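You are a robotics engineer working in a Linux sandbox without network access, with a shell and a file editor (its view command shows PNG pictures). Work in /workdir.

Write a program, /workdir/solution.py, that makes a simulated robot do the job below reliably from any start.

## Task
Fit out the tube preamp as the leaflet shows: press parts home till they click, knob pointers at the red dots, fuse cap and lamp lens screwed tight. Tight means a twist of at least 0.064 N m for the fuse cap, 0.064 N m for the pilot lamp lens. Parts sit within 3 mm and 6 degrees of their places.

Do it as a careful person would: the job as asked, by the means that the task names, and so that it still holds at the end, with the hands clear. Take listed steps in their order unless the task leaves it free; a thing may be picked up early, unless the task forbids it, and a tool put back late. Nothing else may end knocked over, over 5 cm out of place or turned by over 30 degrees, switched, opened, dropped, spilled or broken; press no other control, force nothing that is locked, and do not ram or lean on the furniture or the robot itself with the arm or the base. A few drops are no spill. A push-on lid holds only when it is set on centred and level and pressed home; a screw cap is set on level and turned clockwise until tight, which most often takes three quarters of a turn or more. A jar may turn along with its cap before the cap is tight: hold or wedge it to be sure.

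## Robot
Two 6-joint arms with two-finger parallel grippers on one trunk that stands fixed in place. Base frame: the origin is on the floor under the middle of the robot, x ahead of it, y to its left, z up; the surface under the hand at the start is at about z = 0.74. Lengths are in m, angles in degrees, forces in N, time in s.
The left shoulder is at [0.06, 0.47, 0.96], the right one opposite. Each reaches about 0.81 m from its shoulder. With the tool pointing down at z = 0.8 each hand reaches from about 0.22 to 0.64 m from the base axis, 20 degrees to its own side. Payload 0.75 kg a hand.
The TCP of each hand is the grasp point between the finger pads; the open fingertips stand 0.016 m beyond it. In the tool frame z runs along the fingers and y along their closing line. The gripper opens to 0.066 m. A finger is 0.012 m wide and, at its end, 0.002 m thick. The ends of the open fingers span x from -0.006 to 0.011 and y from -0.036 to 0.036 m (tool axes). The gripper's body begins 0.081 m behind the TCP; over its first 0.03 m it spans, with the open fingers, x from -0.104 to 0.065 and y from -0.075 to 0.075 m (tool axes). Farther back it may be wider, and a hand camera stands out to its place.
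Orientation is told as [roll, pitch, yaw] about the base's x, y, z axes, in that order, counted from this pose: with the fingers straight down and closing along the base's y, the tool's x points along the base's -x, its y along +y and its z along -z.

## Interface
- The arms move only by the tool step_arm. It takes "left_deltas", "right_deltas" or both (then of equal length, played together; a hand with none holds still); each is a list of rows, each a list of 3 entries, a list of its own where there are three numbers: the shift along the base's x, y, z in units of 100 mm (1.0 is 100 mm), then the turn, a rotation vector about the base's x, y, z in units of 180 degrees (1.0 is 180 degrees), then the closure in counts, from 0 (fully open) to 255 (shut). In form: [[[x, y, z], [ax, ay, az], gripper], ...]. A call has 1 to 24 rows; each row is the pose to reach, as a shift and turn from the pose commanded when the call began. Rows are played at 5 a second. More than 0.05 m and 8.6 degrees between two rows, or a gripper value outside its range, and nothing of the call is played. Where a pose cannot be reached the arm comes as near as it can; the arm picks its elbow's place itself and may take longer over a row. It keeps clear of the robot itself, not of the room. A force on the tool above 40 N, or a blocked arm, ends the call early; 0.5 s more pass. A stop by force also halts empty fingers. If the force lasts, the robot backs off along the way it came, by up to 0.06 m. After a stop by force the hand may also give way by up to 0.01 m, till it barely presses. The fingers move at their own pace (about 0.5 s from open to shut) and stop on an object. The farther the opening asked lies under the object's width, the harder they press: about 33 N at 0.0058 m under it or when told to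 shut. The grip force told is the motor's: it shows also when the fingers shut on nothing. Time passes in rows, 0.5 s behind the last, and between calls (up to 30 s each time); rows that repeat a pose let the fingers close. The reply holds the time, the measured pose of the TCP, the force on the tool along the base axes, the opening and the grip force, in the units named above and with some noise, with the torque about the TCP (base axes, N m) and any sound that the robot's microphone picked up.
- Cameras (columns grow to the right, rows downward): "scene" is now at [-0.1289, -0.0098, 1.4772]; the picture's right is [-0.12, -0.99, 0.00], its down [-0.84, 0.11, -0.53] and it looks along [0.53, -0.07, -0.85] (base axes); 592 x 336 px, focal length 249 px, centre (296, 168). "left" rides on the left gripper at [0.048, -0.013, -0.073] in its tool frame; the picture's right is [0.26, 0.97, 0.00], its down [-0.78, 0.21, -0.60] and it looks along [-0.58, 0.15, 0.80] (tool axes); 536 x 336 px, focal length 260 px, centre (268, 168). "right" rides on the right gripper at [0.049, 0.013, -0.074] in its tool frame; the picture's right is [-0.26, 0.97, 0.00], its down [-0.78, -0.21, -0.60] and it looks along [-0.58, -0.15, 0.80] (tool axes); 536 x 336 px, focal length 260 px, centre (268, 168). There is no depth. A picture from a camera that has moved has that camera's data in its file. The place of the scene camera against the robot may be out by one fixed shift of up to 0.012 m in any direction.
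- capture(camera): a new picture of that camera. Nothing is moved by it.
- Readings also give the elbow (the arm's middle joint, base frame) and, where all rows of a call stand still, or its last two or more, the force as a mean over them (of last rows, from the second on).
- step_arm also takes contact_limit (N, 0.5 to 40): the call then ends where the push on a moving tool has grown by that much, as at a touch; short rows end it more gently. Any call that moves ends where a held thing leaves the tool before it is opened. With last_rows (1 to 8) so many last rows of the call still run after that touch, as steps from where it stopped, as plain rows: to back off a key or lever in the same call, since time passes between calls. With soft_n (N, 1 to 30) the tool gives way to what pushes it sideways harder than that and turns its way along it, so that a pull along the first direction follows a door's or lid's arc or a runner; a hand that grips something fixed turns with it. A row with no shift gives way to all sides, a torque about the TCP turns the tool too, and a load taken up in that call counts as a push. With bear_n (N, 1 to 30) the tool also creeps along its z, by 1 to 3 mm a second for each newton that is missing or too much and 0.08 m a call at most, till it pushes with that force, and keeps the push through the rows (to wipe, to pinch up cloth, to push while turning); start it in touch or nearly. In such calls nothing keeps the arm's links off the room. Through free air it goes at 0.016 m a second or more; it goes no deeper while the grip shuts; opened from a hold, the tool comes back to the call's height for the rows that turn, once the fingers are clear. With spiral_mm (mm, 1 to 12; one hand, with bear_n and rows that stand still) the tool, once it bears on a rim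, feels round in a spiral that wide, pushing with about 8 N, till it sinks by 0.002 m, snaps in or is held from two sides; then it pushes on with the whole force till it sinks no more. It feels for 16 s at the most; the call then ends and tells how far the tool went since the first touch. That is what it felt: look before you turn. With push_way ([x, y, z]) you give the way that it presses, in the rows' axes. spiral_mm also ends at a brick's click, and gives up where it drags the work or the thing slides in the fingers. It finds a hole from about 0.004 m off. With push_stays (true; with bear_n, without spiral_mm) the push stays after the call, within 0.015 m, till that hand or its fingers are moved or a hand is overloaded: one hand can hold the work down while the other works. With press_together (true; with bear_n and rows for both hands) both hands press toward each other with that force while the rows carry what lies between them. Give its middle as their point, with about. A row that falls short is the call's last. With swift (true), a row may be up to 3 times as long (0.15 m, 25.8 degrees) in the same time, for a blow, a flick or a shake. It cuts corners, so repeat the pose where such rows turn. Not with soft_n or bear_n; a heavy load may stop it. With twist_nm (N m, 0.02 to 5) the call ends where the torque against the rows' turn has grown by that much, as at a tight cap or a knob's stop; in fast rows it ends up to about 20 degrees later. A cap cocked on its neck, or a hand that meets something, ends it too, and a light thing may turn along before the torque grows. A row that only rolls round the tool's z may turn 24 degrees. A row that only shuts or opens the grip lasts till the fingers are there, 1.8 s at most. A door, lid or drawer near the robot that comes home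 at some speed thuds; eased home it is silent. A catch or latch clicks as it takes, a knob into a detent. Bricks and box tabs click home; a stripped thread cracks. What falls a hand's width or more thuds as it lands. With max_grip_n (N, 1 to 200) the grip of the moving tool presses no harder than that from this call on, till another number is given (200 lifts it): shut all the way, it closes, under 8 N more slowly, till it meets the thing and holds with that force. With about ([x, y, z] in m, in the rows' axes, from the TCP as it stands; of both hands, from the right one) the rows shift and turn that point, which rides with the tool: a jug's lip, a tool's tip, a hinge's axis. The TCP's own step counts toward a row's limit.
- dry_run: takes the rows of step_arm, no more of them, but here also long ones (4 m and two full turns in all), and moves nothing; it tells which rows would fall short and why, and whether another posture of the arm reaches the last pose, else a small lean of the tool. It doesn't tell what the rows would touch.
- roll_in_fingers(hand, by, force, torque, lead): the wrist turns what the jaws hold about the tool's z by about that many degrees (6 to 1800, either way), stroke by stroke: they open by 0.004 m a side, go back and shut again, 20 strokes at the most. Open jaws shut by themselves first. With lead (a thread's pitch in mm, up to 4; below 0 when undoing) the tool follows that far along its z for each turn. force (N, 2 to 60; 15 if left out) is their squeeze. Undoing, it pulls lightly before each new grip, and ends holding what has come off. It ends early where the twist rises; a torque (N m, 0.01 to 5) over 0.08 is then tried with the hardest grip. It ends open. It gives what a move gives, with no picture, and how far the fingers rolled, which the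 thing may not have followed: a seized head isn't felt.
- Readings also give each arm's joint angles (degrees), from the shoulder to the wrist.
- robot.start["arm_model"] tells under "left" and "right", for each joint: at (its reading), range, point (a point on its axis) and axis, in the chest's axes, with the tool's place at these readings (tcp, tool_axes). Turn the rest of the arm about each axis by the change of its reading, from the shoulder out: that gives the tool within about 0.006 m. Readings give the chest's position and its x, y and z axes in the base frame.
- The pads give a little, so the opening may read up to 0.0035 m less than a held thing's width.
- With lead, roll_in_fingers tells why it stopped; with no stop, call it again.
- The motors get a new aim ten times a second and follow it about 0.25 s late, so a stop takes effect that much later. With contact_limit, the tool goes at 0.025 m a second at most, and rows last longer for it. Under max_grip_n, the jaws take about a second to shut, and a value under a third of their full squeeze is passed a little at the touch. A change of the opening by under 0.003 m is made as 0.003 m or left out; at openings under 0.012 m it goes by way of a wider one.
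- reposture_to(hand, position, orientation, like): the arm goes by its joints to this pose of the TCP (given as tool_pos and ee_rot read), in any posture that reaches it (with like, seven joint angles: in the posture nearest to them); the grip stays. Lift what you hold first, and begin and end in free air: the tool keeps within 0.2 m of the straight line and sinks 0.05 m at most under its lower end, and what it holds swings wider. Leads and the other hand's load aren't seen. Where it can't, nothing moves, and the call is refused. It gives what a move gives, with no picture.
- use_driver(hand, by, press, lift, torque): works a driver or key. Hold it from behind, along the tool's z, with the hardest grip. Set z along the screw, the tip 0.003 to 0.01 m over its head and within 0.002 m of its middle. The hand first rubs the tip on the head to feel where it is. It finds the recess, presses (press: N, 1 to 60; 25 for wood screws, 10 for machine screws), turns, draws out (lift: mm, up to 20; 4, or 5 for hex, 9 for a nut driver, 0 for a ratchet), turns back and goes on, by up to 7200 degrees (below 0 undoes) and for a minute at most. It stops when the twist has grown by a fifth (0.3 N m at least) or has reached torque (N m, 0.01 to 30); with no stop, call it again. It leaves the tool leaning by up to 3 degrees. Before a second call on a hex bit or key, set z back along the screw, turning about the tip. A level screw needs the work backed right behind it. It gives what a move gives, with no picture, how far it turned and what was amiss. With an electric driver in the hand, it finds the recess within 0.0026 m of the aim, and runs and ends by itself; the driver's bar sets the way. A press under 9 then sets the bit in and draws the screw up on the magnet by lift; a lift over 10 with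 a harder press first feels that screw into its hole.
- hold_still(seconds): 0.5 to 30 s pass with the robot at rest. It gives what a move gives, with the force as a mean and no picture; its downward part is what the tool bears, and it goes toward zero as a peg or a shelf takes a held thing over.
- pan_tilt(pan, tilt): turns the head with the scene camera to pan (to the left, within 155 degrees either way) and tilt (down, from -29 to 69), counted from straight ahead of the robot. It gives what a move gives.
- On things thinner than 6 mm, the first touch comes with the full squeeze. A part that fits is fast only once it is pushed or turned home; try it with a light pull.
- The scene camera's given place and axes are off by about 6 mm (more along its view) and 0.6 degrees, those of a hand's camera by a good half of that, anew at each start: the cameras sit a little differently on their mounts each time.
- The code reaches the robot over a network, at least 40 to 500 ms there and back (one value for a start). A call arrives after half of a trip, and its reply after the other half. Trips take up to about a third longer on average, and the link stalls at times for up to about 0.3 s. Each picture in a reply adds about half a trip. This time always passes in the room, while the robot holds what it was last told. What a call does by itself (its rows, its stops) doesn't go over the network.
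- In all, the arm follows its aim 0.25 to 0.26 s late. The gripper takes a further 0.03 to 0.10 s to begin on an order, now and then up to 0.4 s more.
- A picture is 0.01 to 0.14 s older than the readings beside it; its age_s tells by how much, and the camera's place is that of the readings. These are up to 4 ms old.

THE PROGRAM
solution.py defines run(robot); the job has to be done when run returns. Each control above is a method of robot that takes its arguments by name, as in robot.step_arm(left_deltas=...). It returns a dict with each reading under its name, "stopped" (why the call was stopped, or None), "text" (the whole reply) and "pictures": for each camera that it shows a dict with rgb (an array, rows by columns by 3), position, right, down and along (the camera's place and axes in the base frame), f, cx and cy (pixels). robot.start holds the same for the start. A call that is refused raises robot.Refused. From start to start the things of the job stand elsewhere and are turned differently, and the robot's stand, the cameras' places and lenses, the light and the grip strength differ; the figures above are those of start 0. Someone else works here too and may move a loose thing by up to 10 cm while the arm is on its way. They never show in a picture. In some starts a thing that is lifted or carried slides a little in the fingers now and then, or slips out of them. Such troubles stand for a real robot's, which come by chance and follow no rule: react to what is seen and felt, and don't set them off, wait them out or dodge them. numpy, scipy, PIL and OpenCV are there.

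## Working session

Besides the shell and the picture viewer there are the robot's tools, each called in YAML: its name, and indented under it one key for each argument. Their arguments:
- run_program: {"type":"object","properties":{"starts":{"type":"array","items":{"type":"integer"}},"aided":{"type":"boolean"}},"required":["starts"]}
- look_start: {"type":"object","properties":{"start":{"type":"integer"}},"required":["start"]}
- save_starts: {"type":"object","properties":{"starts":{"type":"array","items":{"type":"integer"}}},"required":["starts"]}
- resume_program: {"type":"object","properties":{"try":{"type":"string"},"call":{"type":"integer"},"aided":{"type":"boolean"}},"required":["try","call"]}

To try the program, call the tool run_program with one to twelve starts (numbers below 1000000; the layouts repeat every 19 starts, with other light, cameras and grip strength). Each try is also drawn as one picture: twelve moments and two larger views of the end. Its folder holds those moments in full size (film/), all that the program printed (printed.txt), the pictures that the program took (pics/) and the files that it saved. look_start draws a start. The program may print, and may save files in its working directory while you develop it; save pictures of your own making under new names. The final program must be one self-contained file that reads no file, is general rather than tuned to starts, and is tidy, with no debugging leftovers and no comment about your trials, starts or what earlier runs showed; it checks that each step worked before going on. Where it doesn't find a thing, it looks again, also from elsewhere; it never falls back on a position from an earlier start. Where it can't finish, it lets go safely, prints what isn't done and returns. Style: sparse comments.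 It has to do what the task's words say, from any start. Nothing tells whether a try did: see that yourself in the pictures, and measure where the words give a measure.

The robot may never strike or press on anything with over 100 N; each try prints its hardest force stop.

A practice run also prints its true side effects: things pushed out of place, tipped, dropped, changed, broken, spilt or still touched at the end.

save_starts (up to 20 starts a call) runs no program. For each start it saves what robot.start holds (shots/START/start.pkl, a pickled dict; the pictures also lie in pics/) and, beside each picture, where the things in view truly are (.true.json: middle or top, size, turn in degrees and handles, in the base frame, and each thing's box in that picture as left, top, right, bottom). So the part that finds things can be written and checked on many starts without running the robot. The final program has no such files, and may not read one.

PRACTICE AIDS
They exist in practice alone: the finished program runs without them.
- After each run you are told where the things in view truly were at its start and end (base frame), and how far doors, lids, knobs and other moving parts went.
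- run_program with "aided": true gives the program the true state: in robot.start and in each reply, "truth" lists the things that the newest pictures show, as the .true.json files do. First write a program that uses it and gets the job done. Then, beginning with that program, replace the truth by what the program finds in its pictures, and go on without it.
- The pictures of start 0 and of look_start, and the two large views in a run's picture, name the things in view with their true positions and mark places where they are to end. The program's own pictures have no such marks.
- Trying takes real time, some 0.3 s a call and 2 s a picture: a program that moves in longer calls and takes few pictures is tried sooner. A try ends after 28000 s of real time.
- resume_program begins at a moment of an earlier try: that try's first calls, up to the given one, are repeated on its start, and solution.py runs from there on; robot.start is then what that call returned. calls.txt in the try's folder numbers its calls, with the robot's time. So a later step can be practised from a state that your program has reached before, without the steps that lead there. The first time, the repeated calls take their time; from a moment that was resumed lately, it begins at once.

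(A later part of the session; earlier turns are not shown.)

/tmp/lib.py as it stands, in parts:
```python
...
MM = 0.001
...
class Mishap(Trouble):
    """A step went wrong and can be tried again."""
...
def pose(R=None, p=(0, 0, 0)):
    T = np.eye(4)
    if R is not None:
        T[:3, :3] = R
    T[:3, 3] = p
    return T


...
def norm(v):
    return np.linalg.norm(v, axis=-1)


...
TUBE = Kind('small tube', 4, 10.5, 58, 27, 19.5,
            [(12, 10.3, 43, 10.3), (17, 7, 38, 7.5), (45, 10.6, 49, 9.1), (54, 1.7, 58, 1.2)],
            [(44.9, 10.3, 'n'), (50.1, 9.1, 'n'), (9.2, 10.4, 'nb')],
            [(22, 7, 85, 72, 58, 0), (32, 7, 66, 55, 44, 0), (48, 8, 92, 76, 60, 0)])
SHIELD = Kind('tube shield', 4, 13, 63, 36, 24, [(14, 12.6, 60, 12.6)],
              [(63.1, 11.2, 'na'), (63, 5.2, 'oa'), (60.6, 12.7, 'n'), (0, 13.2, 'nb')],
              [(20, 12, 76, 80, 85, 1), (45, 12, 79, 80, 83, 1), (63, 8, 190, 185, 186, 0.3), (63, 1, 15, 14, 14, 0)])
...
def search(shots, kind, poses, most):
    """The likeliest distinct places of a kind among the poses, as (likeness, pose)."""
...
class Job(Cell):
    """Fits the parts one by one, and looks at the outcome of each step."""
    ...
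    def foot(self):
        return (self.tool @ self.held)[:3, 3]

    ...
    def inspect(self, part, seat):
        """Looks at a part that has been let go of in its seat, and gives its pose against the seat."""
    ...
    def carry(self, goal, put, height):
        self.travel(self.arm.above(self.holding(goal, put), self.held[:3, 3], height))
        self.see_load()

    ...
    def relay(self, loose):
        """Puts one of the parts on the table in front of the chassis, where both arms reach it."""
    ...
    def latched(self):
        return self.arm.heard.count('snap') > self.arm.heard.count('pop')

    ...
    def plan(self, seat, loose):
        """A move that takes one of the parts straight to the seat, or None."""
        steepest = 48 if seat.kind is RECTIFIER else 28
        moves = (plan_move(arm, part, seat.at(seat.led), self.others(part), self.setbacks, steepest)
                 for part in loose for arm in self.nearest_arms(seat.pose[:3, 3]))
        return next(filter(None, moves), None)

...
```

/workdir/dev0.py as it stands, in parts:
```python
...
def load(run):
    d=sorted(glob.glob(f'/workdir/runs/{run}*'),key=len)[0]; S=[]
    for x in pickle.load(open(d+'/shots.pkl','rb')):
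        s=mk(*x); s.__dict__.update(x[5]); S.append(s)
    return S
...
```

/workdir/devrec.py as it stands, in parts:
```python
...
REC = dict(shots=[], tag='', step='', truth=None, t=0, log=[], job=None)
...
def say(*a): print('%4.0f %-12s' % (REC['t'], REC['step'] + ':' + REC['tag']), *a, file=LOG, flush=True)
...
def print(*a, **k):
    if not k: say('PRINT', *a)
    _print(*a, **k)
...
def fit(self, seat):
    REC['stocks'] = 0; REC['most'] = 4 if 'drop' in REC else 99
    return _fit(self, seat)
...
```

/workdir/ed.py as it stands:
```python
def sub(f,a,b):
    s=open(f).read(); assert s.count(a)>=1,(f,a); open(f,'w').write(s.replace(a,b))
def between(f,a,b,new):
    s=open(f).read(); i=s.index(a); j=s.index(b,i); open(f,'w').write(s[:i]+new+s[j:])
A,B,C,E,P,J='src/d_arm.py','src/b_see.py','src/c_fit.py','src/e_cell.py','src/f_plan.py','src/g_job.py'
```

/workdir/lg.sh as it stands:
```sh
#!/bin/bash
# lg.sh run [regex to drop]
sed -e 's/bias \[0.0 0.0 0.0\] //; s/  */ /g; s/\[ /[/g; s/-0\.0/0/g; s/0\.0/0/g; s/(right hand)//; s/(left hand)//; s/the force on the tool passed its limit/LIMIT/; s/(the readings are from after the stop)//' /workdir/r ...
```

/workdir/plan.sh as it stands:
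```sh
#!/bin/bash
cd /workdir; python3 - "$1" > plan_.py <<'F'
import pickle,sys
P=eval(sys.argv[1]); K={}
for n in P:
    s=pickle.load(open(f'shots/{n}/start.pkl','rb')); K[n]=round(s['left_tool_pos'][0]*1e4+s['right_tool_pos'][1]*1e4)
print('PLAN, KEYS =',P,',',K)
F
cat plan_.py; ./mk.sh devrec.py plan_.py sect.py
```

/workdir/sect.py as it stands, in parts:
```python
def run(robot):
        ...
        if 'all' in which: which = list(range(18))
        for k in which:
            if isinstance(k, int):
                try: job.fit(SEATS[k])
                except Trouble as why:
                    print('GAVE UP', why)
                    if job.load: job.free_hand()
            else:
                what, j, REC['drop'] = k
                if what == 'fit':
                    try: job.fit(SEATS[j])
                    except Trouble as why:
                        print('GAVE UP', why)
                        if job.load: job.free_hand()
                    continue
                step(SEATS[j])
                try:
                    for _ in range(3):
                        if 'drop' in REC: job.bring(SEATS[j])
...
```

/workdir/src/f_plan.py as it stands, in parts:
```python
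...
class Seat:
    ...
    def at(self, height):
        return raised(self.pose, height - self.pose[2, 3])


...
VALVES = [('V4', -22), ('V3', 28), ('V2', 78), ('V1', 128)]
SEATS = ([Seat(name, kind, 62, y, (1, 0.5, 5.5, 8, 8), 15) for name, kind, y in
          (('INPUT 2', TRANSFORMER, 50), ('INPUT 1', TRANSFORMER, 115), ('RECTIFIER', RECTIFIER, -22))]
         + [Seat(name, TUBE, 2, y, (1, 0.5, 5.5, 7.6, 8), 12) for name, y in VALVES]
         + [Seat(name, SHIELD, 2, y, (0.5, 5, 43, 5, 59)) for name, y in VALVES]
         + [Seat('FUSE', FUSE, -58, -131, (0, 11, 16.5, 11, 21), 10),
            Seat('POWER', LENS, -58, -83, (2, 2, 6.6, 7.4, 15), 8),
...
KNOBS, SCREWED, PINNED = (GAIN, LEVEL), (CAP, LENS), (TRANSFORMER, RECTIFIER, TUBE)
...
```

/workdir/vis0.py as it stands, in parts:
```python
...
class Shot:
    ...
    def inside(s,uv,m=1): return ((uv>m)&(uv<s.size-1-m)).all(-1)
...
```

run_program:
  starts: [0,2,4,6,8,12]
  aided: true

```text
start 0: the program ran to its end; ended at 543 s after 272 calls; force stops 0; side effects: none; picture: runs/032_start0/film.png
truly, at the start (base frame, m): preamp chassis middle [0.519, 0.061, 0.808], turned -91.0 degrees; small vacuum tube middle [0.484, 0.361, 0.788], turned -91.0 degrees; tube shield middle [0.666, -0.157, 0.783], turned -91.0 degrees; small vacuum tube middle [0.483, 0.296, 0.788], turned -91.0 degrees; tube shield middle [0.665, -0.217, 0.783], turned -91.0 degrees; small vacuum tube middle [0.544, 0.36, 0.788], turned -91.0 degrees; tube shield middle [0.604, -0.156, 0.783], turned -91.0 degrees; small vacuum tube middle [0.543, 0.295, 0.788], turned -91.0 degrees; tube shield middle [0.603, -0.216, 0.783], turned -91.0 degrees; input transformer middle [0.614, 0.364, 0.788], turned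 -91.0 degrees; input transformer middle [0.613, 0.289, 0.788], turned -91.0 degrees; large rectifier tube middle [0.676, 0.326, 0.8], turned -91.0 degrees; gain knob middle [0.531, -0.155, 0.761], turned -91.0 degrees; level knob middle [0.53, -0.215, 0.761], turned -91.0 degrees; gain knob middle [0.466, -0.154, 0.761], turned -91.0 degrees; level knob middle [0.465, -0.214, 0.761], turned -91.0 degrees
truly, at the end (base frame, m): preamp chassis middle [0.519, 0.061, 0.808], turned -91.0 degrees; ceramic fuse middle [0.464, -0.274, 0.768], turned -91.0 degrees; tube shield middle [0.523, 0.189, 0.834], turned -91.0 degrees; tube shield middle [0.522, 0.139, 0.834], turned -89.0 degrees; tube shield middle [0.521, 0.089, 0.834], turned -89.0 degrees; small vacuum tube middle [0.523, 0.189, 0.832], turned -91.0 degrees; tube shield middle [0.521, 0.039, 0.834], turned -96.0 degrees; input transformer middle [0.614, 0.364, 0.788], turned -91.0 degrees; input transformer middle [0.612, 0.289, 0.788], turned -91.0 degrees; large rectifier tube middle [0.676, 0.326, 0.8], turned -91.0 degrees; gain knob middle [0.531, -0.155, 0.761], turned -91.0 degrees; level knob middle [0.53, -0.215, 0.761], turned -91.0 degrees; gain knob middle [0.466, -0.154, 0.761], turned -91.0 degrees; level knob middle [0.465, -0.214, 0.761], turned -91.0 degrees; fuse cap middle [0.529, -0.275, 0.764], turned -91.0 degrees; pilot lamp lens middle [0.602, -0.276, 0.762], turned -91.0 degrees
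end at 543 s

start 2: the program ran to its end; ended at 526 s after 274 calls; force stops 0; side effects: none; picture: runs/032_start2/film.png
truly, at the start (base frame, m): preamp chassis middle [0.529, 0.05, 0.808], turned -90.0 degrees; small vacuum tube middle [0.489, 0.35, 0.788], turned -90.0 degrees; tube shield middle [0.679, -0.165, 0.783], turned -90.0 degrees; small vacuum tube middle [0.489, 0.285, 0.788], turned -90.0 degrees; tube shield middle [0.679, -0.225, 0.783], turned -90.0 degrees; small vacuum tube middle [0.549, 0.35, 0.788], turned -90.0 degrees; tube shield middle [0.617, -0.165, 0.783], turned -90.0 degrees; small vacuum tube middle [0.549, 0.285, 0.788], turned -90.0 degrees; tube shield middle [0.617, -0.225, 0.783], turned -90.0 degrees; input transformer middle [0.619, 0.355, 0.788], turned -90.0 degrees; input transformer middle [0.619, 0.28, 0.788], turned -90.0 degrees; large rectifier tube middle [0.682, 0.318, 0.8], turned -90.0 degrees; gain knob middle [0.544, -0.165, 0.761], turned -90.0 degrees; level knob middle [0.544, -0.225, 0.761], turned -90.0 degrees; gain knob middle [0.479, -0.165, 0.761], turned -90.0 degrees; level knob middle [0.479, -0.225, 0.761], turned -90.0 degrees
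truly, at the end (base frame, m): preamp chassis middle [0.529, 0.05, 0.808], turned -90.0 degrees; ceramic fuse middle [0.479, -0.285, 0.768], turned -90.0 degrees; tube shield middle [0.531, 0.178, 0.834], turned -90.0 degrees; tube shield middle [0.531, 0.128, 0.834], turned -84.0 degrees; tube shield middle [0.531, 0.078, 0.834], turned -91.0 degrees; small vacuum tube middle [0.531, 0.178, 0.832], turned -91.0 degrees; tube shield middle [0.531, 0.028, 0.834], turned -90.0 degrees; input transformer middle [0.619, 0.355, 0.788], turned -90.0 degrees; input transformer middle [0.619, 0.28, 0.788], turned -90.0 degrees; large rectifier tube middle [0.682, 0.318, 0.8], turned -90.0 degrees; gain knob middle [0.544, -0.165, 0.761], turned -90.0 degrees; level knob middle [0.544, -0.225, 0.761], turned -90.0 degrees; gain knob middle [0.479, -0.165, 0.761], turned -90.0 degrees; level knob middle [0.479, -0.225, 0.761], turned -90.0 degrees; fuse cap middle [0.544, -0.285, 0.764], turned -90.0 degrees; pilot lamp lens middle [0.617, -0.285, 0.762], turned -90.0 degrees
end at 526 s

start 4: the program ran to its end; ended at 481 s after 260 calls; force stops 0; side effects: none; picture: runs/032_start4/film.png
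truly, at the start (base frame, m): preamp chassis middle [0.525, 0.057, 0.808], turned -87.0 degrees; ceramic fuse middle [0.491, -0.28, 0.768], turned -87.0 degrees; small vacuum tube middle [0.471, 0.355, 0.788], turned -87.0 degrees; tube shield middle [0.685, -0.151, 0.783], turned -87.0 degrees; small vacuum tube middle [0.474, 0.29, 0.788], turned -87.0 degrees; tube shield middle [0.688, -0.211, 0.783], turned -87.0 degrees; small vacuum tube middle [0.531, 0.357, 0.788], turned -87.0 degrees; tube shield middle [0.623, -0.154, 0.783], turned -87.0 degrees; small vacuum tube middle [0.534, 0.292, 0.788], turned -87.0 degrees; tube shield middle [0.626, -0.214, 0.783], turned -87.0 degrees; input transformer middle [0.6, 0.366, 0.788], turned -87.0 degrees; input transformer middle [0.604, 0.291, 0.788], turned -87.0 degrees; large rectifier tube middle [0.665, 0.332, 0.8], turned -87.0 degrees; gain knob middle [0.55, -0.157, 0.761], turned -87.0 degrees; level knob middle [0.553, -0.217, 0.761], turned -87.0 degrees; gain knob middle [0.485, -0.16, 0.761], turned -87.0 degrees
truly, at the end (base frame, m): preamp chassis middle [0.525, 0.057, 0.808], turned -87.0 degrees; ceramic fuse middle [0.491, -0.28, 0.768], turned -87.0 degrees; tube shield middle [0.521, 0.185, 0.834], turned -90.0 degrees; tube shield middle [0.523, 0.135, 0.834], turned -86.0 degrees; tube shield middle [0.525, 0.085, 0.834], turned -84.0 degrees; small vacuum tube middle [0.521, 0.185, 0.832], turned -87.0 degrees; tube shield middle [0.528, 0.035, 0.834], turned -84.0 degrees; input transformer middle [0.6, 0.366, 0.788], turned -87.0 degrees; input transformer middle [0.604, 0.291, 0.788], turned -87.0 degrees; large rectifier tube middle [0.665, 0.332, 0.8], turned -87.0 degrees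; gain knob middle [0.55, -0.157, 0.761], turned -87.0 degrees; level knob middle [0.553, -0.217, 0.761], turned -87.0 degrees; gain knob middle [0.485, -0.16, 0.761], turned -87.0 degrees; level knob middle [0.488, -0.22, 0.761], turned -87.0 degrees; fuse cap middle [0.556, -0.277, 0.764], turned -87.0 degrees; pilot lamp lens middle [0.628, -0.274, 0.762], turned -87.0 degrees
end at 481 s

start 6: the program ran to its end; ended at 620 s after 294 calls; force stops 0; side effects: none; picture: runs/032_start6/film.png
truly, at the start (base frame, m): preamp chassis middle [0.529, 0.05, 0.808], turned -90.0 degrees; small vacuum tube middle [0.489, 0.35, 0.788], turned -90.0 degrees; tube shield middle [0.679, -0.165, 0.783], turned -90.0 degrees; small vacuum tube middle [0.489, 0.285, 0.788], turned -90.0 degrees; tube shield middle [0.679, -0.225, 0.783], turned -90.0 degrees; small vacuum tube middle [0.549, 0.35, 0.788], turned -90.0 degrees; tube shield middle [0.617, -0.165, 0.783], turned -90.0 degrees; small vacuum tube middle [0.549, 0.285, 0.788], turned -90.0 degrees; tube shield middle [0.617, -0.225, 0.783], turned -90.0 degrees; input transformer middle [0.619, 0.355, 0.788], turned -90.0 degrees; input transformer middle [0.619, 0.28, 0.788], turned -90.0 degrees; large rectifier tube middle [0.682, 0.318, 0.8], turned -90.0 degrees; gain knob middle [0.544, -0.165, 0.761], turned -90.0 degrees; level knob middle [0.544, -0.225, 0.761], turned -90.0 degrees; gain knob middle [0.479, -0.165, 0.761], turned -90.0 degrees; level knob middle [0.479, -0.225, 0.761], turned -90.0 degrees
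truly, at the end (base frame, m): preamp chassis middle [0.529, 0.05, 0.808], turned -90.0 degrees; ceramic fuse middle [0.479, -0.285, 0.768], turned -90.0 degrees; tube shield middle [0.531, 0.178, 0.834], turned -90.0 degrees; tube shield middle [0.531, 0.128, 0.834], turned -87.0 degrees; tube shield middle [0.531, 0.078, 0.834], turned -92.0 degrees; small vacuum tube middle [0.531, 0.178, 0.832], turned -90.0 degrees; tube shield middle [0.531, 0.028, 0.834], turned -91.0 degrees; input transformer middle [0.619, 0.355, 0.788], turned -90.0 degrees; input transformer middle [0.619, 0.28, 0.788], turned -90.0 degrees; large rectifier tube middle [0.682, 0.318, 0.8], turned -90.0 degrees; gain knob middle [0.544, -0.165, 0.761], turned -90.0 degrees; level knob middle [0.544, -0.225, 0.761], turned -90.0 degrees; gain knob middle [0.479, -0.165, 0.761], turned -90.0 degrees; level knob middle [0.479, -0.225, 0.761], turned -90.0 degrees; fuse cap middle [0.544, -0.285, 0.764], turned -90.0 degrees; pilot lamp lens middle [0.617, -0.285, 0.762], turned -90.0 degrees
end at 619 s

start 8: the program ran to its end; ended at 475 s after 260 calls; force stops 0; side effects: none; picture: runs/032_start8/film.png
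truly, at the start (base frame, m): preamp chassis middle [0.515, 0.029, 0.808], turned -90.0 degrees; ceramic fuse middle [0.464, -0.306, 0.768], turned -90.0 degrees; small vacuum tube middle [0.476, 0.329, 0.788], turned -90.0 degrees; tube shield middle [0.665, -0.187, 0.783], turned -90.0 degrees; small vacuum tube middle [0.476, 0.264, 0.788], turned -90.0 degrees; tube shield middle [0.665, -0.247, 0.783], turned -90.0 degrees; small vacuum tube middle [0.536, 0.329, 0.788], turned -90.0 degrees; tube shield middle [0.603, -0.186, 0.783], turned -90.0 degrees; small vacuum tube middle [0.536, 0.264, 0.788], turned -90.0 degrees; tube shield middle [0.603, -0.246, 0.783], turned -90.0 degrees; input transformer middle [0.606, 0.334, 0.788], turned -90.0 degrees; input transformer middle [0.606, 0.259, 0.788], turned -90.0 degrees; large rectifier tube middle [0.669, 0.296, 0.8], turned -90.0 degrees; gain knob middle [0.53, -0.186, 0.761], turned -90.0 degrees; level knob middle [0.53, -0.246, 0.761], turned -90.0 degrees; gain knob middle [0.465, -0.186, 0.761], turned -90.0 degrees
truly, at the end (base frame, m): preamp chassis middle [0.515, 0.029, 0.808], turned -90.0 degrees; ceramic fuse middle [0.464, -0.306, 0.768], turned -90.0 degrees; tube shield middle [0.518, 0.157, 0.834], turned -94.0 degrees; tube shield middle [0.517, 0.107, 0.834], turned -91.0 degrees; tube shield middle [0.517, 0.057, 0.834], turned -91.0 degrees; small vacuum tube middle [0.518, 0.157, 0.832], turned -90.0 degrees; tube shield middle [0.517, 0.007, 0.834], turned -88.0 degrees; input transformer middle [0.606, 0.334, 0.788], turned -90.0 degrees; input transformer middle [0.606, 0.259, 0.788], turned -90.0 degrees; large rectifier tube middle [0.669, 0.296, 0.8], turned -90.0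 degrees; gain knob middle [0.53, -0.186, 0.761], turned -90.0 degrees; level knob middle [0.529, -0.246, 0.761], turned -90.0 degrees; gain knob middle [0.465, -0.186, 0.761], turned -90.0 degrees; level knob middle [0.464, -0.246, 0.761], turned -90.0 degrees; fuse cap middle [0.529, -0.306, 0.764], turned -90.0 degrees; pilot lamp lens middle [0.602, -0.306, 0.762], turned -90.0 degrees
end at 475 s

start 12: the program ran to its end; ended at 680 s after 331 calls; force stops 3, the hardest at 43 N; side effects: none; picture: runs/032_start12/film.png
truly, at the start (base frame, m): preamp chassis middle [0.529, 0.06, 0.808], turned -92.0 degrees; small vacuum tube middle [0.5, 0.361, 0.788], turned -92.0 degrees; tube shield middle [0.671, -0.161, 0.783], turned -92.0 degrees; small vacuum tube middle [0.497, 0.296, 0.788], turned -92.0 degrees; tube shield middle [0.669, -0.22, 0.783], turned -92.0 degrees; small vacuum tube middle [0.56, 0.359, 0.788], turned -92.0 degrees; tube shield middle [0.609, -0.158, 0.783], turned -92.0 degrees; small vacuum tube middle [0.557, 0.294, 0.788], turned -92.0 degrees; tube shield middle [0.607, -0.218, 0.783], turned -92.0 degrees; input transformer middle [0.63, 0.361, 0.788], turned -92.0 degrees; input transformer middle [0.627, 0.286, 0.788], turned -92.0 degrees; large rectifier tube middle [0.692, 0.322, 0.8], turned -92.0 degrees; gain knob middle [0.536, -0.156, 0.761], turned -92.0 degrees; level knob middle [0.534, -0.216, 0.761], turned -92.0 degrees; gain knob middle [0.471, -0.153, 0.761], turned -92.0 degrees; level knob middle [0.469, -0.213, 0.761], turned -92.0 degrees
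truly, at the end (base frame, m): preamp chassis middle [0.529, 0.06, 0.808], turned -92.0 degrees; ceramic fuse middle [0.467, -0.273, 0.768], turned -92.0 degrees; tube shield middle [0.536, 0.188, 0.834], turned -119.0 degrees; tube shield middle [0.534, 0.138, 0.834], turned -91.0 degrees; small vacuum tube middle [0.534, 0.138, 0.832], turned -94.0 degrees; tube shield middle [0.532, 0.088, 0.834], turned -91.0 degrees; small vacuum tube middle [0.536, 0.187, 0.833], turned -112.0 degrees; tube shield middle [0.53, 0.038, 0.834], turned -92.0 degrees; input transformer middle [0.63, 0.361, 0.788], turned -92.0 degrees; input transformer middle [0.627, 0.286, 0.788], turned -92.0 degrees; large rectifier tube middle [0.692, 0.322, 0.8], turned -92.0 degrees; gain knob middle [0.536, -0.156, 0.761], turned -92.0 degrees; level knob middle [0.534, -0.216, 0.761], turned -92.0 degrees; gain knob middle [0.471, -0.153, 0.761], turned -92.0 degrees; level knob middle [0.469, -0.213, 0.761], turned -92.0 degrees; fuse cap middle [0.532, -0.276, 0.764], turned -92.0 degrees
V1: the tube shield does not go home
end at 679 s
```

```bash
cd /workdir && cp src_031/final.txt solution.py; python3 spin.py 032; ./lg.sh 032_start12 "width|grasp error" 190 | grep -E "V1:" 
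```

```text
032_start0 V4 believed    0 held   -2 (err  -2) tilt 0 foot [ 1.2 -0.7  5. ] | drop  -3 press  +0
032_start0 V3 believed   -0 held    2 (err   2) tilt 0 foot [ 0.3 -0.8  4. ] | drop  +0 press  +0
032_start0 V2 believed   -0 held    1 (err   1) tilt 0 foot [ 2.  -2.   7.1] | drop  +1 press  +0
032_start0 V1 believed    0 held    0 (err   0) tilt 0 foot [ 0.8 -1.1  6. ] | drop  +0 press  +0
032_start12 V4 believed    0 held    0 (err   0) tilt 0 foot [ 0.9 -0.9  6. ] | drop  +0 press  +0
032_start12 V3 believed    0 held    1 (err   1) tilt 1 foot [ 0.1 -0.2  2. ] | drop  +0 press  +0
032_start12 V2 believed    0 held    1 (err   1) tilt 1 foot [-0.2  0.5  5. ] | drop  +0 press  +0
032_start12 V1 believed    0 held    3 (err   3) tilt 0 foot [ 1.7 -1.   7. ] | drop  +0 press -30
032_start2 V4 believed   -0 held    0 (err   0) tilt 1 foot [0.  0.6 1. ] | drop  +0 press  +0
032_start2 V3 believed    0 held    1 (err   1) tilt 4 foot [ 0.  -0.6  7. ] | drop  -2 press  +0
032_start2 V2 believed   -0 held    6 (err   6) tilt 0 foot [-0.2  0.1  3. ] | drop  +0 press  +0
032_start2 V1 believed    0 held    2 (err   2) tilt 1 foot [ 1.1 -0.1  5. ] | drop  -2 press  +0
032_start4 V4 believed    0 held    0 (err   0) tilt 0 foot [-1.2 -0.1  2. ] | drop  +3 press  +0
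032_start4 V3 believed    0 held    3 (err   3) tilt 0 foot [-0.2 -0.3  1. ] | drop  +0 press  +0
032_start4 V2 believed    0 held    0 (err   0) tilt 1 foot [ 1.1 -1.5  6. ] | drop  +0 press  +1
032_start4 V1 believed    0 held   -3 (err  -3) tilt 0 foot [-0.2  0.9  4. ] | drop  +0 press  +0
032_start6 V4 believed    0 held   -1 (err  -1) tilt 0 foot [-0.2  0.   1. ] | drop  +0 press  +0
032_start6 V3 believed   -0 held   -2 (err  -2) tilt 0 foot [-1.3  1.2  6. ] | drop  +0 press  +0
032_start6 V2 believed    0 held    3 (err   3) tilt 1 foot [0.  0.1 1. ] | drop  +0 press  +0
032_start6 V1 believed   -0 held    0 (err   0) tilt 0 foot [ 0.3 -0.7  1.1] | drop  +0 press  +0
032_start8 V4 believed   -0 held    0 (err   0) tilt 0 foot [-0.3 -0.2  4. ] | drop  +2 press  +0
032_start8 V3 believed    0 held   -1 (err  -1) tilt 0 foot [ 0.1 -0.6  3. ] | drop  +0 press  +0
032_start8 V2 believed    0 held   -1 (err  -1) tilt 1 foot [ 1.1 -0.6  6. ] | drop  +0 press  +0
032_start8 V1 believed   -0 held   -2 (err  -2) tilt 1 foot [ 0.7 -0.4  4. ] | drop  -2 press  +0
24 rms [2.  1.2 6.1 1.2] max [ 6.          3.         30.          2.82842712]
 210 tube V1: wall 332
 210 tube V1: move left [20 236 -8] h-50 t0 [2 128 36] h-50 t0
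 214 tube V1:pre locate 1.08 [-0.6 0.1 -0.6] yaw 0 | err [-0.4 1.3 -0.6] yaw 0 tilt 0
 217 tube V1:at locate 1.11 [0.2 -0.3 -1.2] yaw 0 | err [-0.2 1.0 -1.8] yaw 0 tilt 0
 219 tube V1:shut load 1.06 0.45 moved [0.4 -1.5 0.4] tilt 1 yaw 0 | err [-1.3 1.1 -1.4] yaw 0 tilt 2
 225 tube V1:high load 0.95 0.92 moved [0 0 0] tilt 1 yaw 0 bias [0.7 -0.6 0.8] | err [0.4 0.2 -0.5] yaw 0 tilt 1
 228 tube V1:down lowered [-0.1 0.6 -4.7] tilt 0.6 F [-6.8 3.7 2.3]
 228 tube V1:down load 1.14 1.09 moved [-0.4 0.6 0] tilt 1 yaw 0 bias [0.8 -0.6 0.9] | err [-0.1 0.1 -0.4] yaw 0 tilt 1
 228 tube V1:down entered [0 0.4 1.6] F [-6.8 3.7 2.3]
 231 tube V1:down push 8 [1.7 127.6 35.0] [12.4 -7.6 14.2]
 233 tube V1:down >> heard: snap
 233 tube V1:down push 14 [1.8 127.5 34.4] [-9.4 6.1 18.5]
 235 tube V1:after inspect 0.45 [0 0.2 0.7] yaw 0 | err [-0.6 0 0.7] yaw 0 tilt 0
 238 tube V1:after DONE
 492 shiel V1: wall 788
 501 shiel V1: relay right [146 -219 -7] h50 t32 [-188 -53 -19] h50 t32
 504 shiel V1:pre locate 1.40 [0 -0.1 -1.3] yaw 0 | err [-0.6 -1.2 -0.8] yaw 0 tilt 0
 508 shiel V1:at locate 1.31 [0.4 0.6 -0.5] yaw 0 | err [-0.2 -0.6 -1.3] yaw 0 tilt 0
 510 shiel V1:shut load 1.30 1.13 moved [0.3 0.4 0.6] tilt 1 yaw -0 | err [-0.7 0.1 -2.5] yaw -1 tilt 0
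 522 shiel V1:high load 1.28 1.28 moved [0 0 0] tilt 0 yaw -0 | err [-1.2 0.4 1.0] yaw -1 tilt 0
 525 shiel V1:down lowered [1.5 0.8 0.7] tilt 0.4 F [-4.3 -6.8 5.6]
 530 shiel V1: wall 850
 534 shiel V1: move left [-184 -49 -18] h-50 t0 [2 128 49] h-50 t0
 537 shiel V1:pre locate 1.10 [0.5 -0.1 0.6] yaw -0 | err [-0.6 0.1 1.1] yaw -1 tilt 0
 540 shiel V1:at locate 1.13 [-0.3 -0.1 0] yaw -0 | err [-0.9 0 1.0] yaw -1 tilt 0
 542 shiel V1:shut load 1.41 1.25 moved [-0.1 -0.3 0.2] tilt 0 yaw -0 bias [0.7 0 -0.4] | err [-0.8 0.3 0.3] yaw 1 tilt 0
 550 shiel V1:high load 0.80 0.77 moved [0 0 0] tilt 4 yaw 0 bias [0.1 -0.7 1.0] | err [-0.7 0.7 0.5] yaw 1 tilt 4
 557 shiel V1:down lowered [0.6 -0.3 3.3] tilt 0.2 F [-10.2 6.6 6.0]
 557 shiel V1:down load 1.01 0.95 moved [0.1 -0.2 0] tilt 1 yaw -0 bias [0.5 -0.5 1.1] | err [-1.0 0.8 1.2] yaw 1 tilt 0
 557 shiel V1:down entered [0.5 -0.2 8.2] F [-10.2 6.6 6.0]
 560 shiel V1:after inspect 0.51 [0.8 0 8.5] yaw 0 | err [-0.7 0.8 1.5] yaw 2 tilt 0
 563 shiel V1:press goal left [2 128 80] h-28 t0
 569 shiel V1:press >> heard: pop
 569 shiel V1:press touch [2.6 -0.1 7.9] [-13.1 7.2 5.7]
 570 shiel V1:press push 8 [5.5 127.7 87.5] [13.7 -8.1 16.0]
 572 shiel V1:press push 14 [6.4 128.1 87.6] [6.1 -3.2 21.9]
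 574 shiel V1:press push 20 [8.4 127.5 87.2] [-10.5 6.1 23.5]
 575 shiel V1:press >> heard: snap
 575 shiel V1:press push 25 [6.9 128.2 80.1] [-0.6 0.3 30.6]
 577 shiel V1:press >> stopped in row 4 : LIMIT at 40 N ;=
 577 shiel V1:press pressed [5.1 -0.2 0.4] [-1.8 1.6 2.7]
 582 shiel V1:after inspect 0.55 [-0.1 -0.2 -0.7] yaw 0 | err [-0.7 -0.4 -0.7] yaw 2 tilt 0
 582 shiel V1:press goal left [2 128 80] h-28 t0
 588 shiel V1:press touch [-0.8 -1.3 0.1] [-13.0 8.0 2.2]
 589 shiel V1:press push 8 [1.5 126.7 79.9] [10.7 -5.7 17.7]
 591 shiel V1:press push 14 [1.5 126.7 79.8] [0.4 0.7 22.2]
 592 shiel V1:press push 20 [1.6 126.8 79.7] [-2.6 1.8 29.7]
 594 shiel V1:press >> stopped in row 4 : LIMIT at 40 N ;=
 594 shiel V1:press pressed [-0.5 -1.3 0.2] [-12.9 8.7 -1.4]
 598 shiel V1:after inspect 0.52 [-0.6 -0.1 1.5] yaw 0 | err [-1.1 -0.3 1.5] yaw 2 tilt 0
 598 shiel V1:press goal left [2 128 80] h-28 t0
 604 shiel V1:press touch [0.5 0.7 0.1] [-11.0 5.7 2.3]
 605 shiel V1:press push 8 [2.7 128.7 79.9] [8.0 -4.1 16.8]
 607 shiel V1:press push 14 [2.6 128.8 79.8] [-0.5 0.2 22.4]
 608 shiel V1:press push 20 [2.7 128.8 79.7] [7.5 -3.8 31.8]
 610 shiel V1:press push 25 [2.5 128.9 79.7] [2.0 -1.5 34.7]
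 611 shiel V1:press >> stopped in row 3 : LIMIT at 43 N ;=
 611 shiel V1:press pressed [0.7 0.5 0] [-3.1 2.1 1.9]
 617 shiel V1:after inspect 0.54 [-0.4 -0.2 0.2] yaw 0 | err [-1.0 -0.3 0.2] yaw 2 tilt 0
 617 shiel V1:after PRINT V1: the tube shield does not go home
 620 shiel V1: wall 1006
 620 shiel V1: move left [2 128 45] h-50 t0 [2 128 49] h-50 t0
 622 shiel V1:pre locate 0.91 [0.3 0.3 -0.1] yaw 0 | err [-0.6 -0.1 0.1] yaw 2 tilt 0
 625 shiel V1:at locate 1.05 [-0.3 0.2 0.9] yaw 0 | err [-0.9 0.2 1.1] yaw 2 tilt 0
 627 shiel V1:shut load 1.26 1.24 moved [0 0 0] tilt 0 yaw -0 bias [0.6 -0.7 0.9] | err [-1.0 -0.1 1.1] yaw 2 tilt 0
 630 shiel V1:lift >> heard: pop
 633 shiel V1:high load 0.85 0.84 moved [0 0 0] tilt 3 yaw -0 bias [0.2 -0.7 1.1] | err [-0.4 -0.1 1.0] yaw 2 tilt 4
 639 shiel V1:down lowered [1.6 -0.8 4.2] tilt 0.7 F [-1.4 1.3 8.8]
 639 shiel V1:down load 0.94 0.80 moved [0.4 -0.3 0.4] tilt 0 yaw 0 bias [0.5 -0.8 0.9] | err [-0.2 1.1 2.0] yaw 3 tilt 0
 639 shiel V1:down entered [1.5 0.1 9.0] F [-1.4 1.3 8.8]
 642 shiel V1:after inspect 0.48 [1.5 0.1 8.5] yaw 0 | err [-0.1 0.9 1.5] yaw 3 tilt 0
 645 shiel V1:press goal left [2 128 80] h-28 t0
 651 shiel V1:press touch [2.1 -1.2 7.7] [-13.3 6.5 5.0]
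 653 shiel V1:press push 8 [4.9 126.9 87.6] [12.4 -8.0 15.5]
 654 shiel V1:press push 14 [5.8 127.2 87.6] [-4.4 3.0 18.2]
 656 shiel V1:press push 20 [6.6 127.0 87.4] [3.9 -2.6 28.2]
 658 shiel V1:press push 25 [7.0 127.0 87.4] [-13.7 8.5 28.8]
 659 shiel V1:press push 30 [8.3 127.1 87.1] [2.7 -1.4 39.1]
 659 shiel V1:press pressed [6.8 -1.2 7.1] [2.7 -1.4 39.1]
 663 shiel V1:after inspect 0.55 [0.3 -0.3 0.3] yaw 0 | err [-0.2 -0.5 -0.7] yaw -27 tilt 0
 663 shiel V1:press goal left [2 128 80] h-28 t0
 668 shiel V1:press touch [0.9 -0.3 3.5] [0.7 0.4 4.7]
 670 shiel V1:press push 8 [2.6 128.6 80.9] [3.9 -1.8 12.7]
 672 shiel V1:press >> heard: snap
 672 shiel V1:press push 14 [2.4 128.4 79.7] [5.0 -2.6 19.3]
 672 shiel V1:press pressed [0.5 0.4 -0.3] [5.0 -2.6 19.3]
 675 shiel V1:after inspect 0.54 [-0.2 -0.3 -0.5] yaw 0 | err [-0.7 -0.4 -0.5] yaw -27 tilt 0
 675 shiel V1:after DONE
 679 shiel V1:after wall 1126
```

```bash
cd /workdir && grep -l "pop" runs/*/log.txt | wc -l; grep -H "pop" runs/*/log.txt | sed 's/runs.//; s/.log.txt//' | awk '{print $1,$2,$3,$4,$5,$6,$7,$8,$9,$10}' | cut -c1-110 | tail -50; python3 - <<'EOF'
import glob,re,numpy as np
for runs in (('014','015','016','017','018','019'),('020','021'),('024','025','026','027','028','029','030'),('032',)):
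    z=[]
    for r in runs:
        for f in glob.glob(f'runs/{r}_start*/log.txt'):
            prev=''
            for l in open(f):
                if 'shiel' not in l: continue
                if 'entered' in l: prev='e'
                elif 'inspect' in l and prev=='e':
                    m=re.search(r'inspect [\d.]+ \[(.*?)\]',l); z.append(float(m[1].split()[2])); prev=''
    z=np.array(z); print(runs,len(z),np.sort(z)[-8:])
EOF
```

```text
3
015_start16: 301 shiel V4:press >> heard: pop, snap  
021_start39: 613 shiel V1:press >> heard: pop   
032_start12: 569 shiel V1:press >> heard: pop   
032_start12: 630 shiel V1:lift >> heard: pop   Traceback (most recent call last):
  File "<stdin>", line 11, in <module>
TypeError: 'NoneType' object is not subscriptable
```

```bash
cd /workdir && ./lg.sh 021_start39 "width|grasp error" 190 | grep -E "V1:" | tail -32; ./lg.sh 015_start16 "width|grasp error" 190 | grep -E "shiel V4:" | tail -22;  python3 - <<'EOF'
import glob,re,numpy as np
for runs in (('014','015','016','017','018','019'),('020','021'),('024','025','026','027','028','029','030'),('032',)):
    z=[]
    for r in runs:
        for f in glob.glob(f'runs/{r}_start*/log.txt'):
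            prev=''
            for l in open(f):
                if 'shiel' not in l: continue
                if 'entered' in l: prev='e'
                elif 'inspect' in l and prev=='e':
                    m=re.search(r'inspect [\d.]+ \[(.*?)\]',l); prev=''
                    if m: z.append(float(m[1].split()[2]))
    z=np.array(z); print(runs,len(z),np.sort(z)[-12:])
EOF
```

```text
 280 tube V1:down push 8 [2.4 126.7 36.0] [-5.6 2.7 11.1]
 281 tube V1:down >> heard: snap
 281 tube V1:down push 14 [2.7 126.3 34.9] [3.9 -2.9 21.0]
 283 tube V1:after inspect 0.44 [-0.1 0.1 0.9] yaw 0 | err [-1.1 0.1 0.9] yaw -31 tilt 0
 286 tube V1:after DONE
 546 shiel V1: wall 1059
 553 shiel V1: relay right [147 -219 -7] h40 t32 [-187 -54 -19] h60 t32
 556 shiel V1:pre locate 1.39 [0.1 1.6 -0.6] yaw 0 | err [1.1 0.6 -0.1] yaw 0 tilt 0
 560 shiel V1:at locate 1.10 [-2.6 -1.6 -1.1] yaw 0 | err [-1.5 -1.0 -1.2] yaw 0 tilt 0
 561 shiel V1:shut load 1.36 0.83 moved [-0.4 -0.5 0.4] tilt 1 yaw 0 | err [-1.6 -1.1 -0.3] yaw 0 tilt 0
 571 shiel V1:high load 1.29 1.28 moved [0 0 0] tilt 0 yaw 20 | err [-2.5 -4.2 1.5] yaw 19 tilt 0
 574 shiel V1:down lowered [1.4 0.1 0.8] tilt 0.1 F [-1.0 -4.0 9.3]
 579 shiel V1: wall 1115
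 582 shiel V1: move left [-184 -50 -18] h-60 t0 [2 128 68] h-41 t0
 586 shiel V1:pre locate 0.98 [1.3 3.0 0.7] yaw 19 | err [-0.3 -0.9 1.2] yaw 19 tilt 0
 588 shiel V1:at locate 1.12 [-0.2 0 0.3] yaw 19 | err [-0.5 -1.0 1.5] yaw 19 tilt 0
 590 shiel V1:shut load 1.47 1.40 moved [0 0 0] tilt 0 yaw 19 bias [-0.7 -0.1 0.3] | err [-0.8 -0.7 0.3] yaw 19 tilt 0
 597 shiel V1:high load 0.67 0.65 moved [0 0 0] tilt 3 yaw 38 bias [-0.6 -0.5 0.8] | err [-1.1 -1.0 -0.6] yaw 38 tilt 3
 602 shiel V1:down lowered [0.6 0 0.9] tilt 0.2 F [-3.3 1.4 2.7]
 602 shiel V1:down load 0.97 0.88 moved [0 0 0] tilt 1 yaw 38 bias [-0.4 -0.8 0.3] | err [-0.4 -0.9 -1.0] yaw 38 tilt 1
 602 shiel V1:down entered [0.6 -0.1 24.0] F [-3.3 1.4 2.7]
 605 shiel V1:after inspect 0.40 [0.9 0 8.2] yaw 0 | err [-1.1 0 1.2] yaw 38 tilt 0
 607 shiel V1:press goal left [2 128 80] h-31 t0
 612 shiel V1:press touch [2.5 -0.2 7.2] [-1.0 1.8 9.0]
 613 shiel V1:press >> heard: pop
 613 shiel V1:press push 8 [5.2 127.7 87.2] [-1.0 1.1 14.8]
 614 shiel V1:press push 14 [6.8 127.4 86.8] [-10.5 6.9 17.1]
 616 shiel V1:press >> heard: snap, snap
 616 shiel V1:press push 20 [5.3 128.4 79.5] [2.0 -1.1 23.5]
 616 shiel V1:press pressed [3.5 0.3 -0.5] [2.0 -1.1 23.5]
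 619 shiel V1:after inspect 0.48 [0.2 0 -0.2] yaw 0 | err [-0.8 0 -0.2] yaw 38 tilt 0
 619 shiel V1:after DONE
 242 shiel V4:hover load 0.68 moved [0 0 0] tilt 0 yaw 20 bias [-0.9 0.6 0.1] | err [-0.3 -1.2 -2.0] yaw 10 tilt 1
 242 shiel V4:hover hover error [0.1 0.9 0.5 0.1 -0.2 0.2]
 249 shiel V4: wall 348
 254 shiel V4: move left [-188 -46 -19] h-60 t24 [0 -20 69] h-43 t24
 258 shiel V4:pre locate 0.34 0.65 [1.1 1.6 0] yaw 20 | err [-0.3 0.3 0.5] yaw 10 tilt 0
 266 shiel V4:at locate 0.34 0.73 [-0.1 0.6 0] yaw 20 | err [-0.4 0.9 0.5] yaw 10 tilt 0
 268 shiel V4:shut load 0.84 moved [-0.7 -0.7 -0.5] tilt 1 yaw 20 | err [-0.6 1.3 0.4] yaw 10 tilt 0
 274 shiel V4:high load 0.67 moved [0.1 0 0.2] tilt 1 yaw 36 | err [-1.5 0.6 0.4] yaw 27 tilt 0
 281 shiel V4:hover load 0.68 moved [0 0 0] tilt 0 yaw 36 | err [-1.4 0.6 1.0] yaw 27 tilt 0
 281 shiel V4:hover hover error [0 0.9 -1.5 0.4 0.2 0.1]
 286 shiel V4:down lowered [-0.3 0.6 24.9] F [3.5 -2.6 5.4]
 286 shiel V4:down load 0.74 moved [0 0 0] tilt 1 yaw 36 | err [-1.0 0.5 0.9] yaw 27 tilt 0
 286 shiel V4:down entered [-0.3 0.6 24.9] F [3.5 -2.6 5.4]
 288 shiel V4:after inspect 0.73 [-0.4 -0.1 1.7 -0.2 0 0] | err [-0.4 0 0.7] yaw 26 tilt 0
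 290 shiel V4:press goal left [1 -21 81] h-43 t20
 298 shiel V4:press touch [2.8 -21.4 83.1] [7.3 -6.4 4.2]
 299 shiel V4:press push 8 [1.6 -19.9 81.9] [1.3 -0.9 11.6]
 301 shiel V4:press >> heard: pop, snap
 301 shiel V4:press push 14 [0.5 -19.1 80.8] [4.9 -5.4 17.2]
 302 shiel V4:press >> heard: snap
 302 shiel V4:press push 20 [0.7 -19.3 80.8] [-7.8 7.4 17.4]
 306 shiel V4:press DONE latched True
('014', '015', '016', '017', '018', '019') 3 [1.3 1.4 1.7]
('020', '021') 93 [2.5 2.6 2.6 2.7 2.7 2.9 2.9 2.9 2.9 3.  3.  8.2]
('024', '025', '026', '027', '028', '029', '030') 8 [-1.3 -0.1  0.5  1.2  1.4  1.5  1.6  8. ]
('032',) 25 [1.6 1.8 1.8 1.8 2.  2.  2.2 2.3 2.5 2.7 8.5 8.5]
```

```bash
cd /workdir && sed -n 400,432p src/g_job.py && sed -n 515,607p src/g_job.py
```

```text
    # ------------------------------------------------------------ fitting

    def latched(self):
        return self.arm.heard.count('snap') > self.arm.heard.count('pop')

    def enter(self, seat, put):
        """Brings the load into its seat far enough to be let go of. True if it went straight in."""
        arm, kind = self.arm, seat.kind
        rim, clear = seat.at(seat.rim), seat.entry + 14 * MM
        outward = leaning(arm.heading(rim[:3, 3]), 90)[:, 2] * (0.5 if kind is FUSE else 1)
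        self.carry(rim, put, clear - seat.rim)
        for attempt, shift in enumerate(np.tile(OUTWARD, 3 if kind is FUSE else 1)):
            self.lower(pose(None, shift * outward) @ rim, put, seat.rim - seat.led)
            blocked = self.foot[2] > seat.caught and kind is not FUSE
            if blocked:
                arm.push(3, self.foot)
                say('nudged', (self.foot - seat.pose[:3, 3]) / MM, 'F', arm.force)  #dev
            feel = blocked and self.foot[2] > seat.caught and attempt % 4 == 3
            if feel:
                arm.bear(6)
            if self.foot[2] < seat.caught or feel or self.latched():
                self.see_load(True)
                say('entered', (self.foot - seat.pose[:3, 3]) / MM, 'F', arm.force)  #dev
                depth, aside = seat.caught - self.foot[2], norm((self.foot - seat.pose[:3, 3])[:2])
                if self.latched() or (depth > 0 and aside < 2 * MM + depth / 2):
                    return tilt_of(self.tool @ self.held) < 4 and not (feel or (kind in KNOBS and (blocked or attempt)))
            tag('high')  #dev
            arm.rise(clear - self.foot[2])
            self.see_load(True)
        raise Mishap(f'the {kind.name} does not go in')

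    def push_until_click(self, point, forces):
            if not arm.astray:
                self.twist(seat, heading - STROKE, tilt, STROKE, MM)
        raise Trouble(f'the {kind.name} does not come tight')

    def home(self, part, seat):
        return part.pose[2, 3] < seat.pose[2, 3] + 2.5 * MM if part.kind is FUSE else self.latched()

    def fasten(self, part, seat):
        """Presses or screws home a part that stands in its seat, and checks that it is."""
        kind = part.kind
        if kind in SCREWED:
            self.screw_tight(part, seat)
            self.back_off(part)
        else:
            self.inspect(part, seat)
            if kind in KNOBS and not self.latched():
                self.aim_pointer(part, seat)
            self.back_off(part)
            for _ in range(3):
                if not self.home(part, seat):
                    self.press_home(part, seat)
                    self.inspect(part, seat)
            if not self.home(part, seat):
                raise Mishap(f'the {kind.name} does not go home')
            if kind in KNOBS and abs(yaw_of(part.pose)) > 4.5:
                raise Mishap(f'the {kind.name} points past its dot')
        part.pose, part.seated = seat.pose, True
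        say('DONE')  #dev

    def plan(self, seat, loose):
        """A move that takes one of the parts straight to the seat, or None."""
        steepest = 48 if seat.kind is RECTIFIER else 28
        moves = (plan_move(arm, part, seat.at(seat.led), self.others(part), self.setbacks, steepest)
                 for part in loose for arm in self.nearest_arms(seat.pose[:3, 3]))
        return next(filter(None, moves), None)

    def bring(self, seat):
        """One try at getting a part into the seat. Gives it, or None if it was only moved or found elsewhere."""
        kind = seat.kind
        if self.missing(kind):
            self.seek(kind)
        loose = sorted((part for part in self.parts if part.kind is kind and not part.seated),
                       key=lambda part: min(arm.distance(part.pose[:3, 3]) for arm in self.arms))
        if not loose:
            raise Trouble(f'no {kind.name} was found for {seat.name}')
        for part in loose:
            if not upright(part.pose):
                return self.stand_up(part)
        inside = [part for part in loose if norm((part.pose - seat.pose)[:2, 3]) < 5 * MM]
        if inside and kind in SCREWED:
            self.use(self.nearest_arms(seat.pose[:3, 3])[0])
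            return inside[0]
        move = self.plan(seat, inside or loose)
        if not move:
            return self.relay(inside or loose)
        if not self.take(move):
            return None
        move.arm.heard = ''
        if self.enter(seat, move.put) and kind in KNOBS + PINNED:
            self.push_until_click(self.foot, (8, 14, 19))
        self.release()
        tag('after')  #dev
        move.part.pose = raised(seat.pose, 2.5 * MM * (kind in SCREWED))
        return move.part

    def fit(self, seat):
        kind, self.setbacks, self.dropped = seat.kind, 0, False
        for _ in range(14):
            step(seat)  #dev
            try:
                part = self.bring(seat)
                if part:
                    return self.fasten(part, seat)
            except (Mishap, ValueError, self.robot.Refused) as why:
                print(f'{seat.name}: {why}')
                self.setbacks += 1
                self.free_hand()
        raise Trouble(f'no {kind.name} could be fitted at {seat.name}')

    def free_hand(self):
        """Sets down whatever is held, and lifts the hand."""
        for _ in range(3):
            try:
                return self.put_aside() if self.load else self.arm.rise(0.04)
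            except Mishap as why:
                print(why)
        raise Trouble('the hand could not be freed')

    def park(self):
        if self.load:
            self.free_hand()
        self.arm.opening = max(self.arm.opening, 0.03)
        self.travel(self.rest_pose(self.arm))
```

```bash
cd /workdir && python3 - <<'EOF'
from ed import *
sub(J,"""        rim, clear = seat.at(seat.rim), seat.entry + 14 * MM
""","""        higher = 19 * MM * (kind is SHIELD and self.setbacks > 0)     # a short fall centres it
        rim, clear = seat.at(seat.rim + higher), seat.entry + 14 * MM
""")
sub(J,"self.carry(rim, put, clear - seat.rim)","self.carry(rim, put, clear - rim[2, 3])")
sub(J,"""            self.inspect(part, seat)
            if kind in KNOBS and not self.latched():
""","""            if self.inspect(part, seat)[2, 3] > 5 * MM and kind is SHIELD:
                raise Mishap(f'the {kind.name} has caught on the rim of its socket')
            if kind in KNOBS and not self.latched():
""")
sub(J,"""            return inside[0]
        move = self.plan(seat, inside or loose)
""","""            return inside[0]
        if kind is SHIELD and any(part.kind is TUBE and not part.seated for part in self.parts):
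            return self.relay(inside) if inside else self.fit(SEATS[SEATS.index(seat) - len(VALVES)])
        move = self.plan(seat, inside or loose)
""")
sub(J,"""                self.setbacks += 1
                self.free_hand()
""","""                self.setbacks += 1
                self.note_loosened(seat)
                self.free_hand()
""")
sub(J,"""    def free_hand(self):
""","""    def note_loosened(self, seat):
        \"\"\"A pop that no click has made up for means that the tube under a shield has to be fitted again.\"\"\"
        if seat.kind is SHIELD and 'pop' in self.arm.heard and not self.latched():
            for part in self.parts:
                part.seated &= norm((part.pose - seat.pose)[:2, 3]) > MM

    def free_hand(self):
""")
EOF
cp devrec.py devrec_drop.py; cat >> devrec.py <<'EOF'

_rel, _puc, _low = Job.release, Job.push_until_click, Job.lower
def once(key):
    k = (key, REC['step'].split()[-1])
    if k in REC.get('inject', ()): REC['inject'].remove(k); say('INJECT', key); return True
def release(self):
    if self.load.kind is SHIELD and self.foot[2] > -.01 and once('pop'): self.arm.heard += 'pop'
    return _rel(self)
def puc(self, point, forces):
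    if self.load and self.load.kind is TUBE and once('loose'): self.arm.heard += 'snap'; return
    return _puc(self, point, forces)
def lower(self, goal, put, beyond):
    if self.load.kind is SHIELD and goal[2, 3] > -.01 and once('off'): goal = pose(None, (.0017, -.001, 0)) @ goal
    return _low(self, goal, put, beyond)
Job.release, Job.push_until_click, Job.lower = release, puc, lower
EOF
python3 - <<'EOF'
from ed import *
sub('sect.py',"""            else:
                what, j, REC['drop'] = k
""","""            elif len(k) == 2: REC.setdefault('inject', []).append(k)
            else:
                what, j, REC['drop'] = k
""")
EOF
./plan.sh "{2:[0]}" && python3 tf.py | tail -3
./plan.sh "{k:x+list(range(11)) for k,x in {12:[], 1:[('loose','V3'),('pop','V3'),('off','V1')], 3:[('pop','V2'),('off','V4'),('off','V3')], 5:[('loose','V4'),('pop','V4'),('off','V2'),('off','V1')], 7:[('loose','V1'),('pop','V1'),('off','V2'),('off','V3')], 9:[('off','V1'),('off','V2'),('off','V3'),('off','V4')]}.items()}"
```

```text
PLAN, KEYS = {2: [0]} , {2: 4059}
2014 solution.py
end at 720 s
720.399999999999 294
gap 0.12239733428153067
PLAN, KEYS = {12: [0, 1, 2, 3, 4, 5, 6, 7, 8, 9, 10], 1: [('loose', 'V3'), ('pop', 'V3'), ('off', 'V1'), 0, 1, 2, 3, 4, 5, 6, 7, 8, 9, 10], 3: [('pop', 'V2'), ('off', 'V4'), ('off', 'V3'), 0, 1, 2, 3, 4, 5, 6, 7, 8, 9, 10], 5: [('loose', 'V4'), ('pop', 'V4'), ('off', 'V2'), ('off', 'V1'), 0, 1, 2, 3, 4, 5, 6, 7, 8, 9, 10], 7: [('loose', 'V1'), ('pop', 'V1'), ('off', 'V2'), ('off', 'V3'), 0, 1, 2, 3, 4, 5, 6, 7, 8, 9, 10], 9: [('off', 'V1'), ('off', 'V2'), ('off', 'V3'), ('off', 'V4'), 0, 1, 2, 3, 4, 5, 6, 7, 8, 9, 10]} , {12: 3119, 1: 3222, 3: 2880, 5: 3649, 7: -3871, 9: 2711}
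2014 solution.py
```

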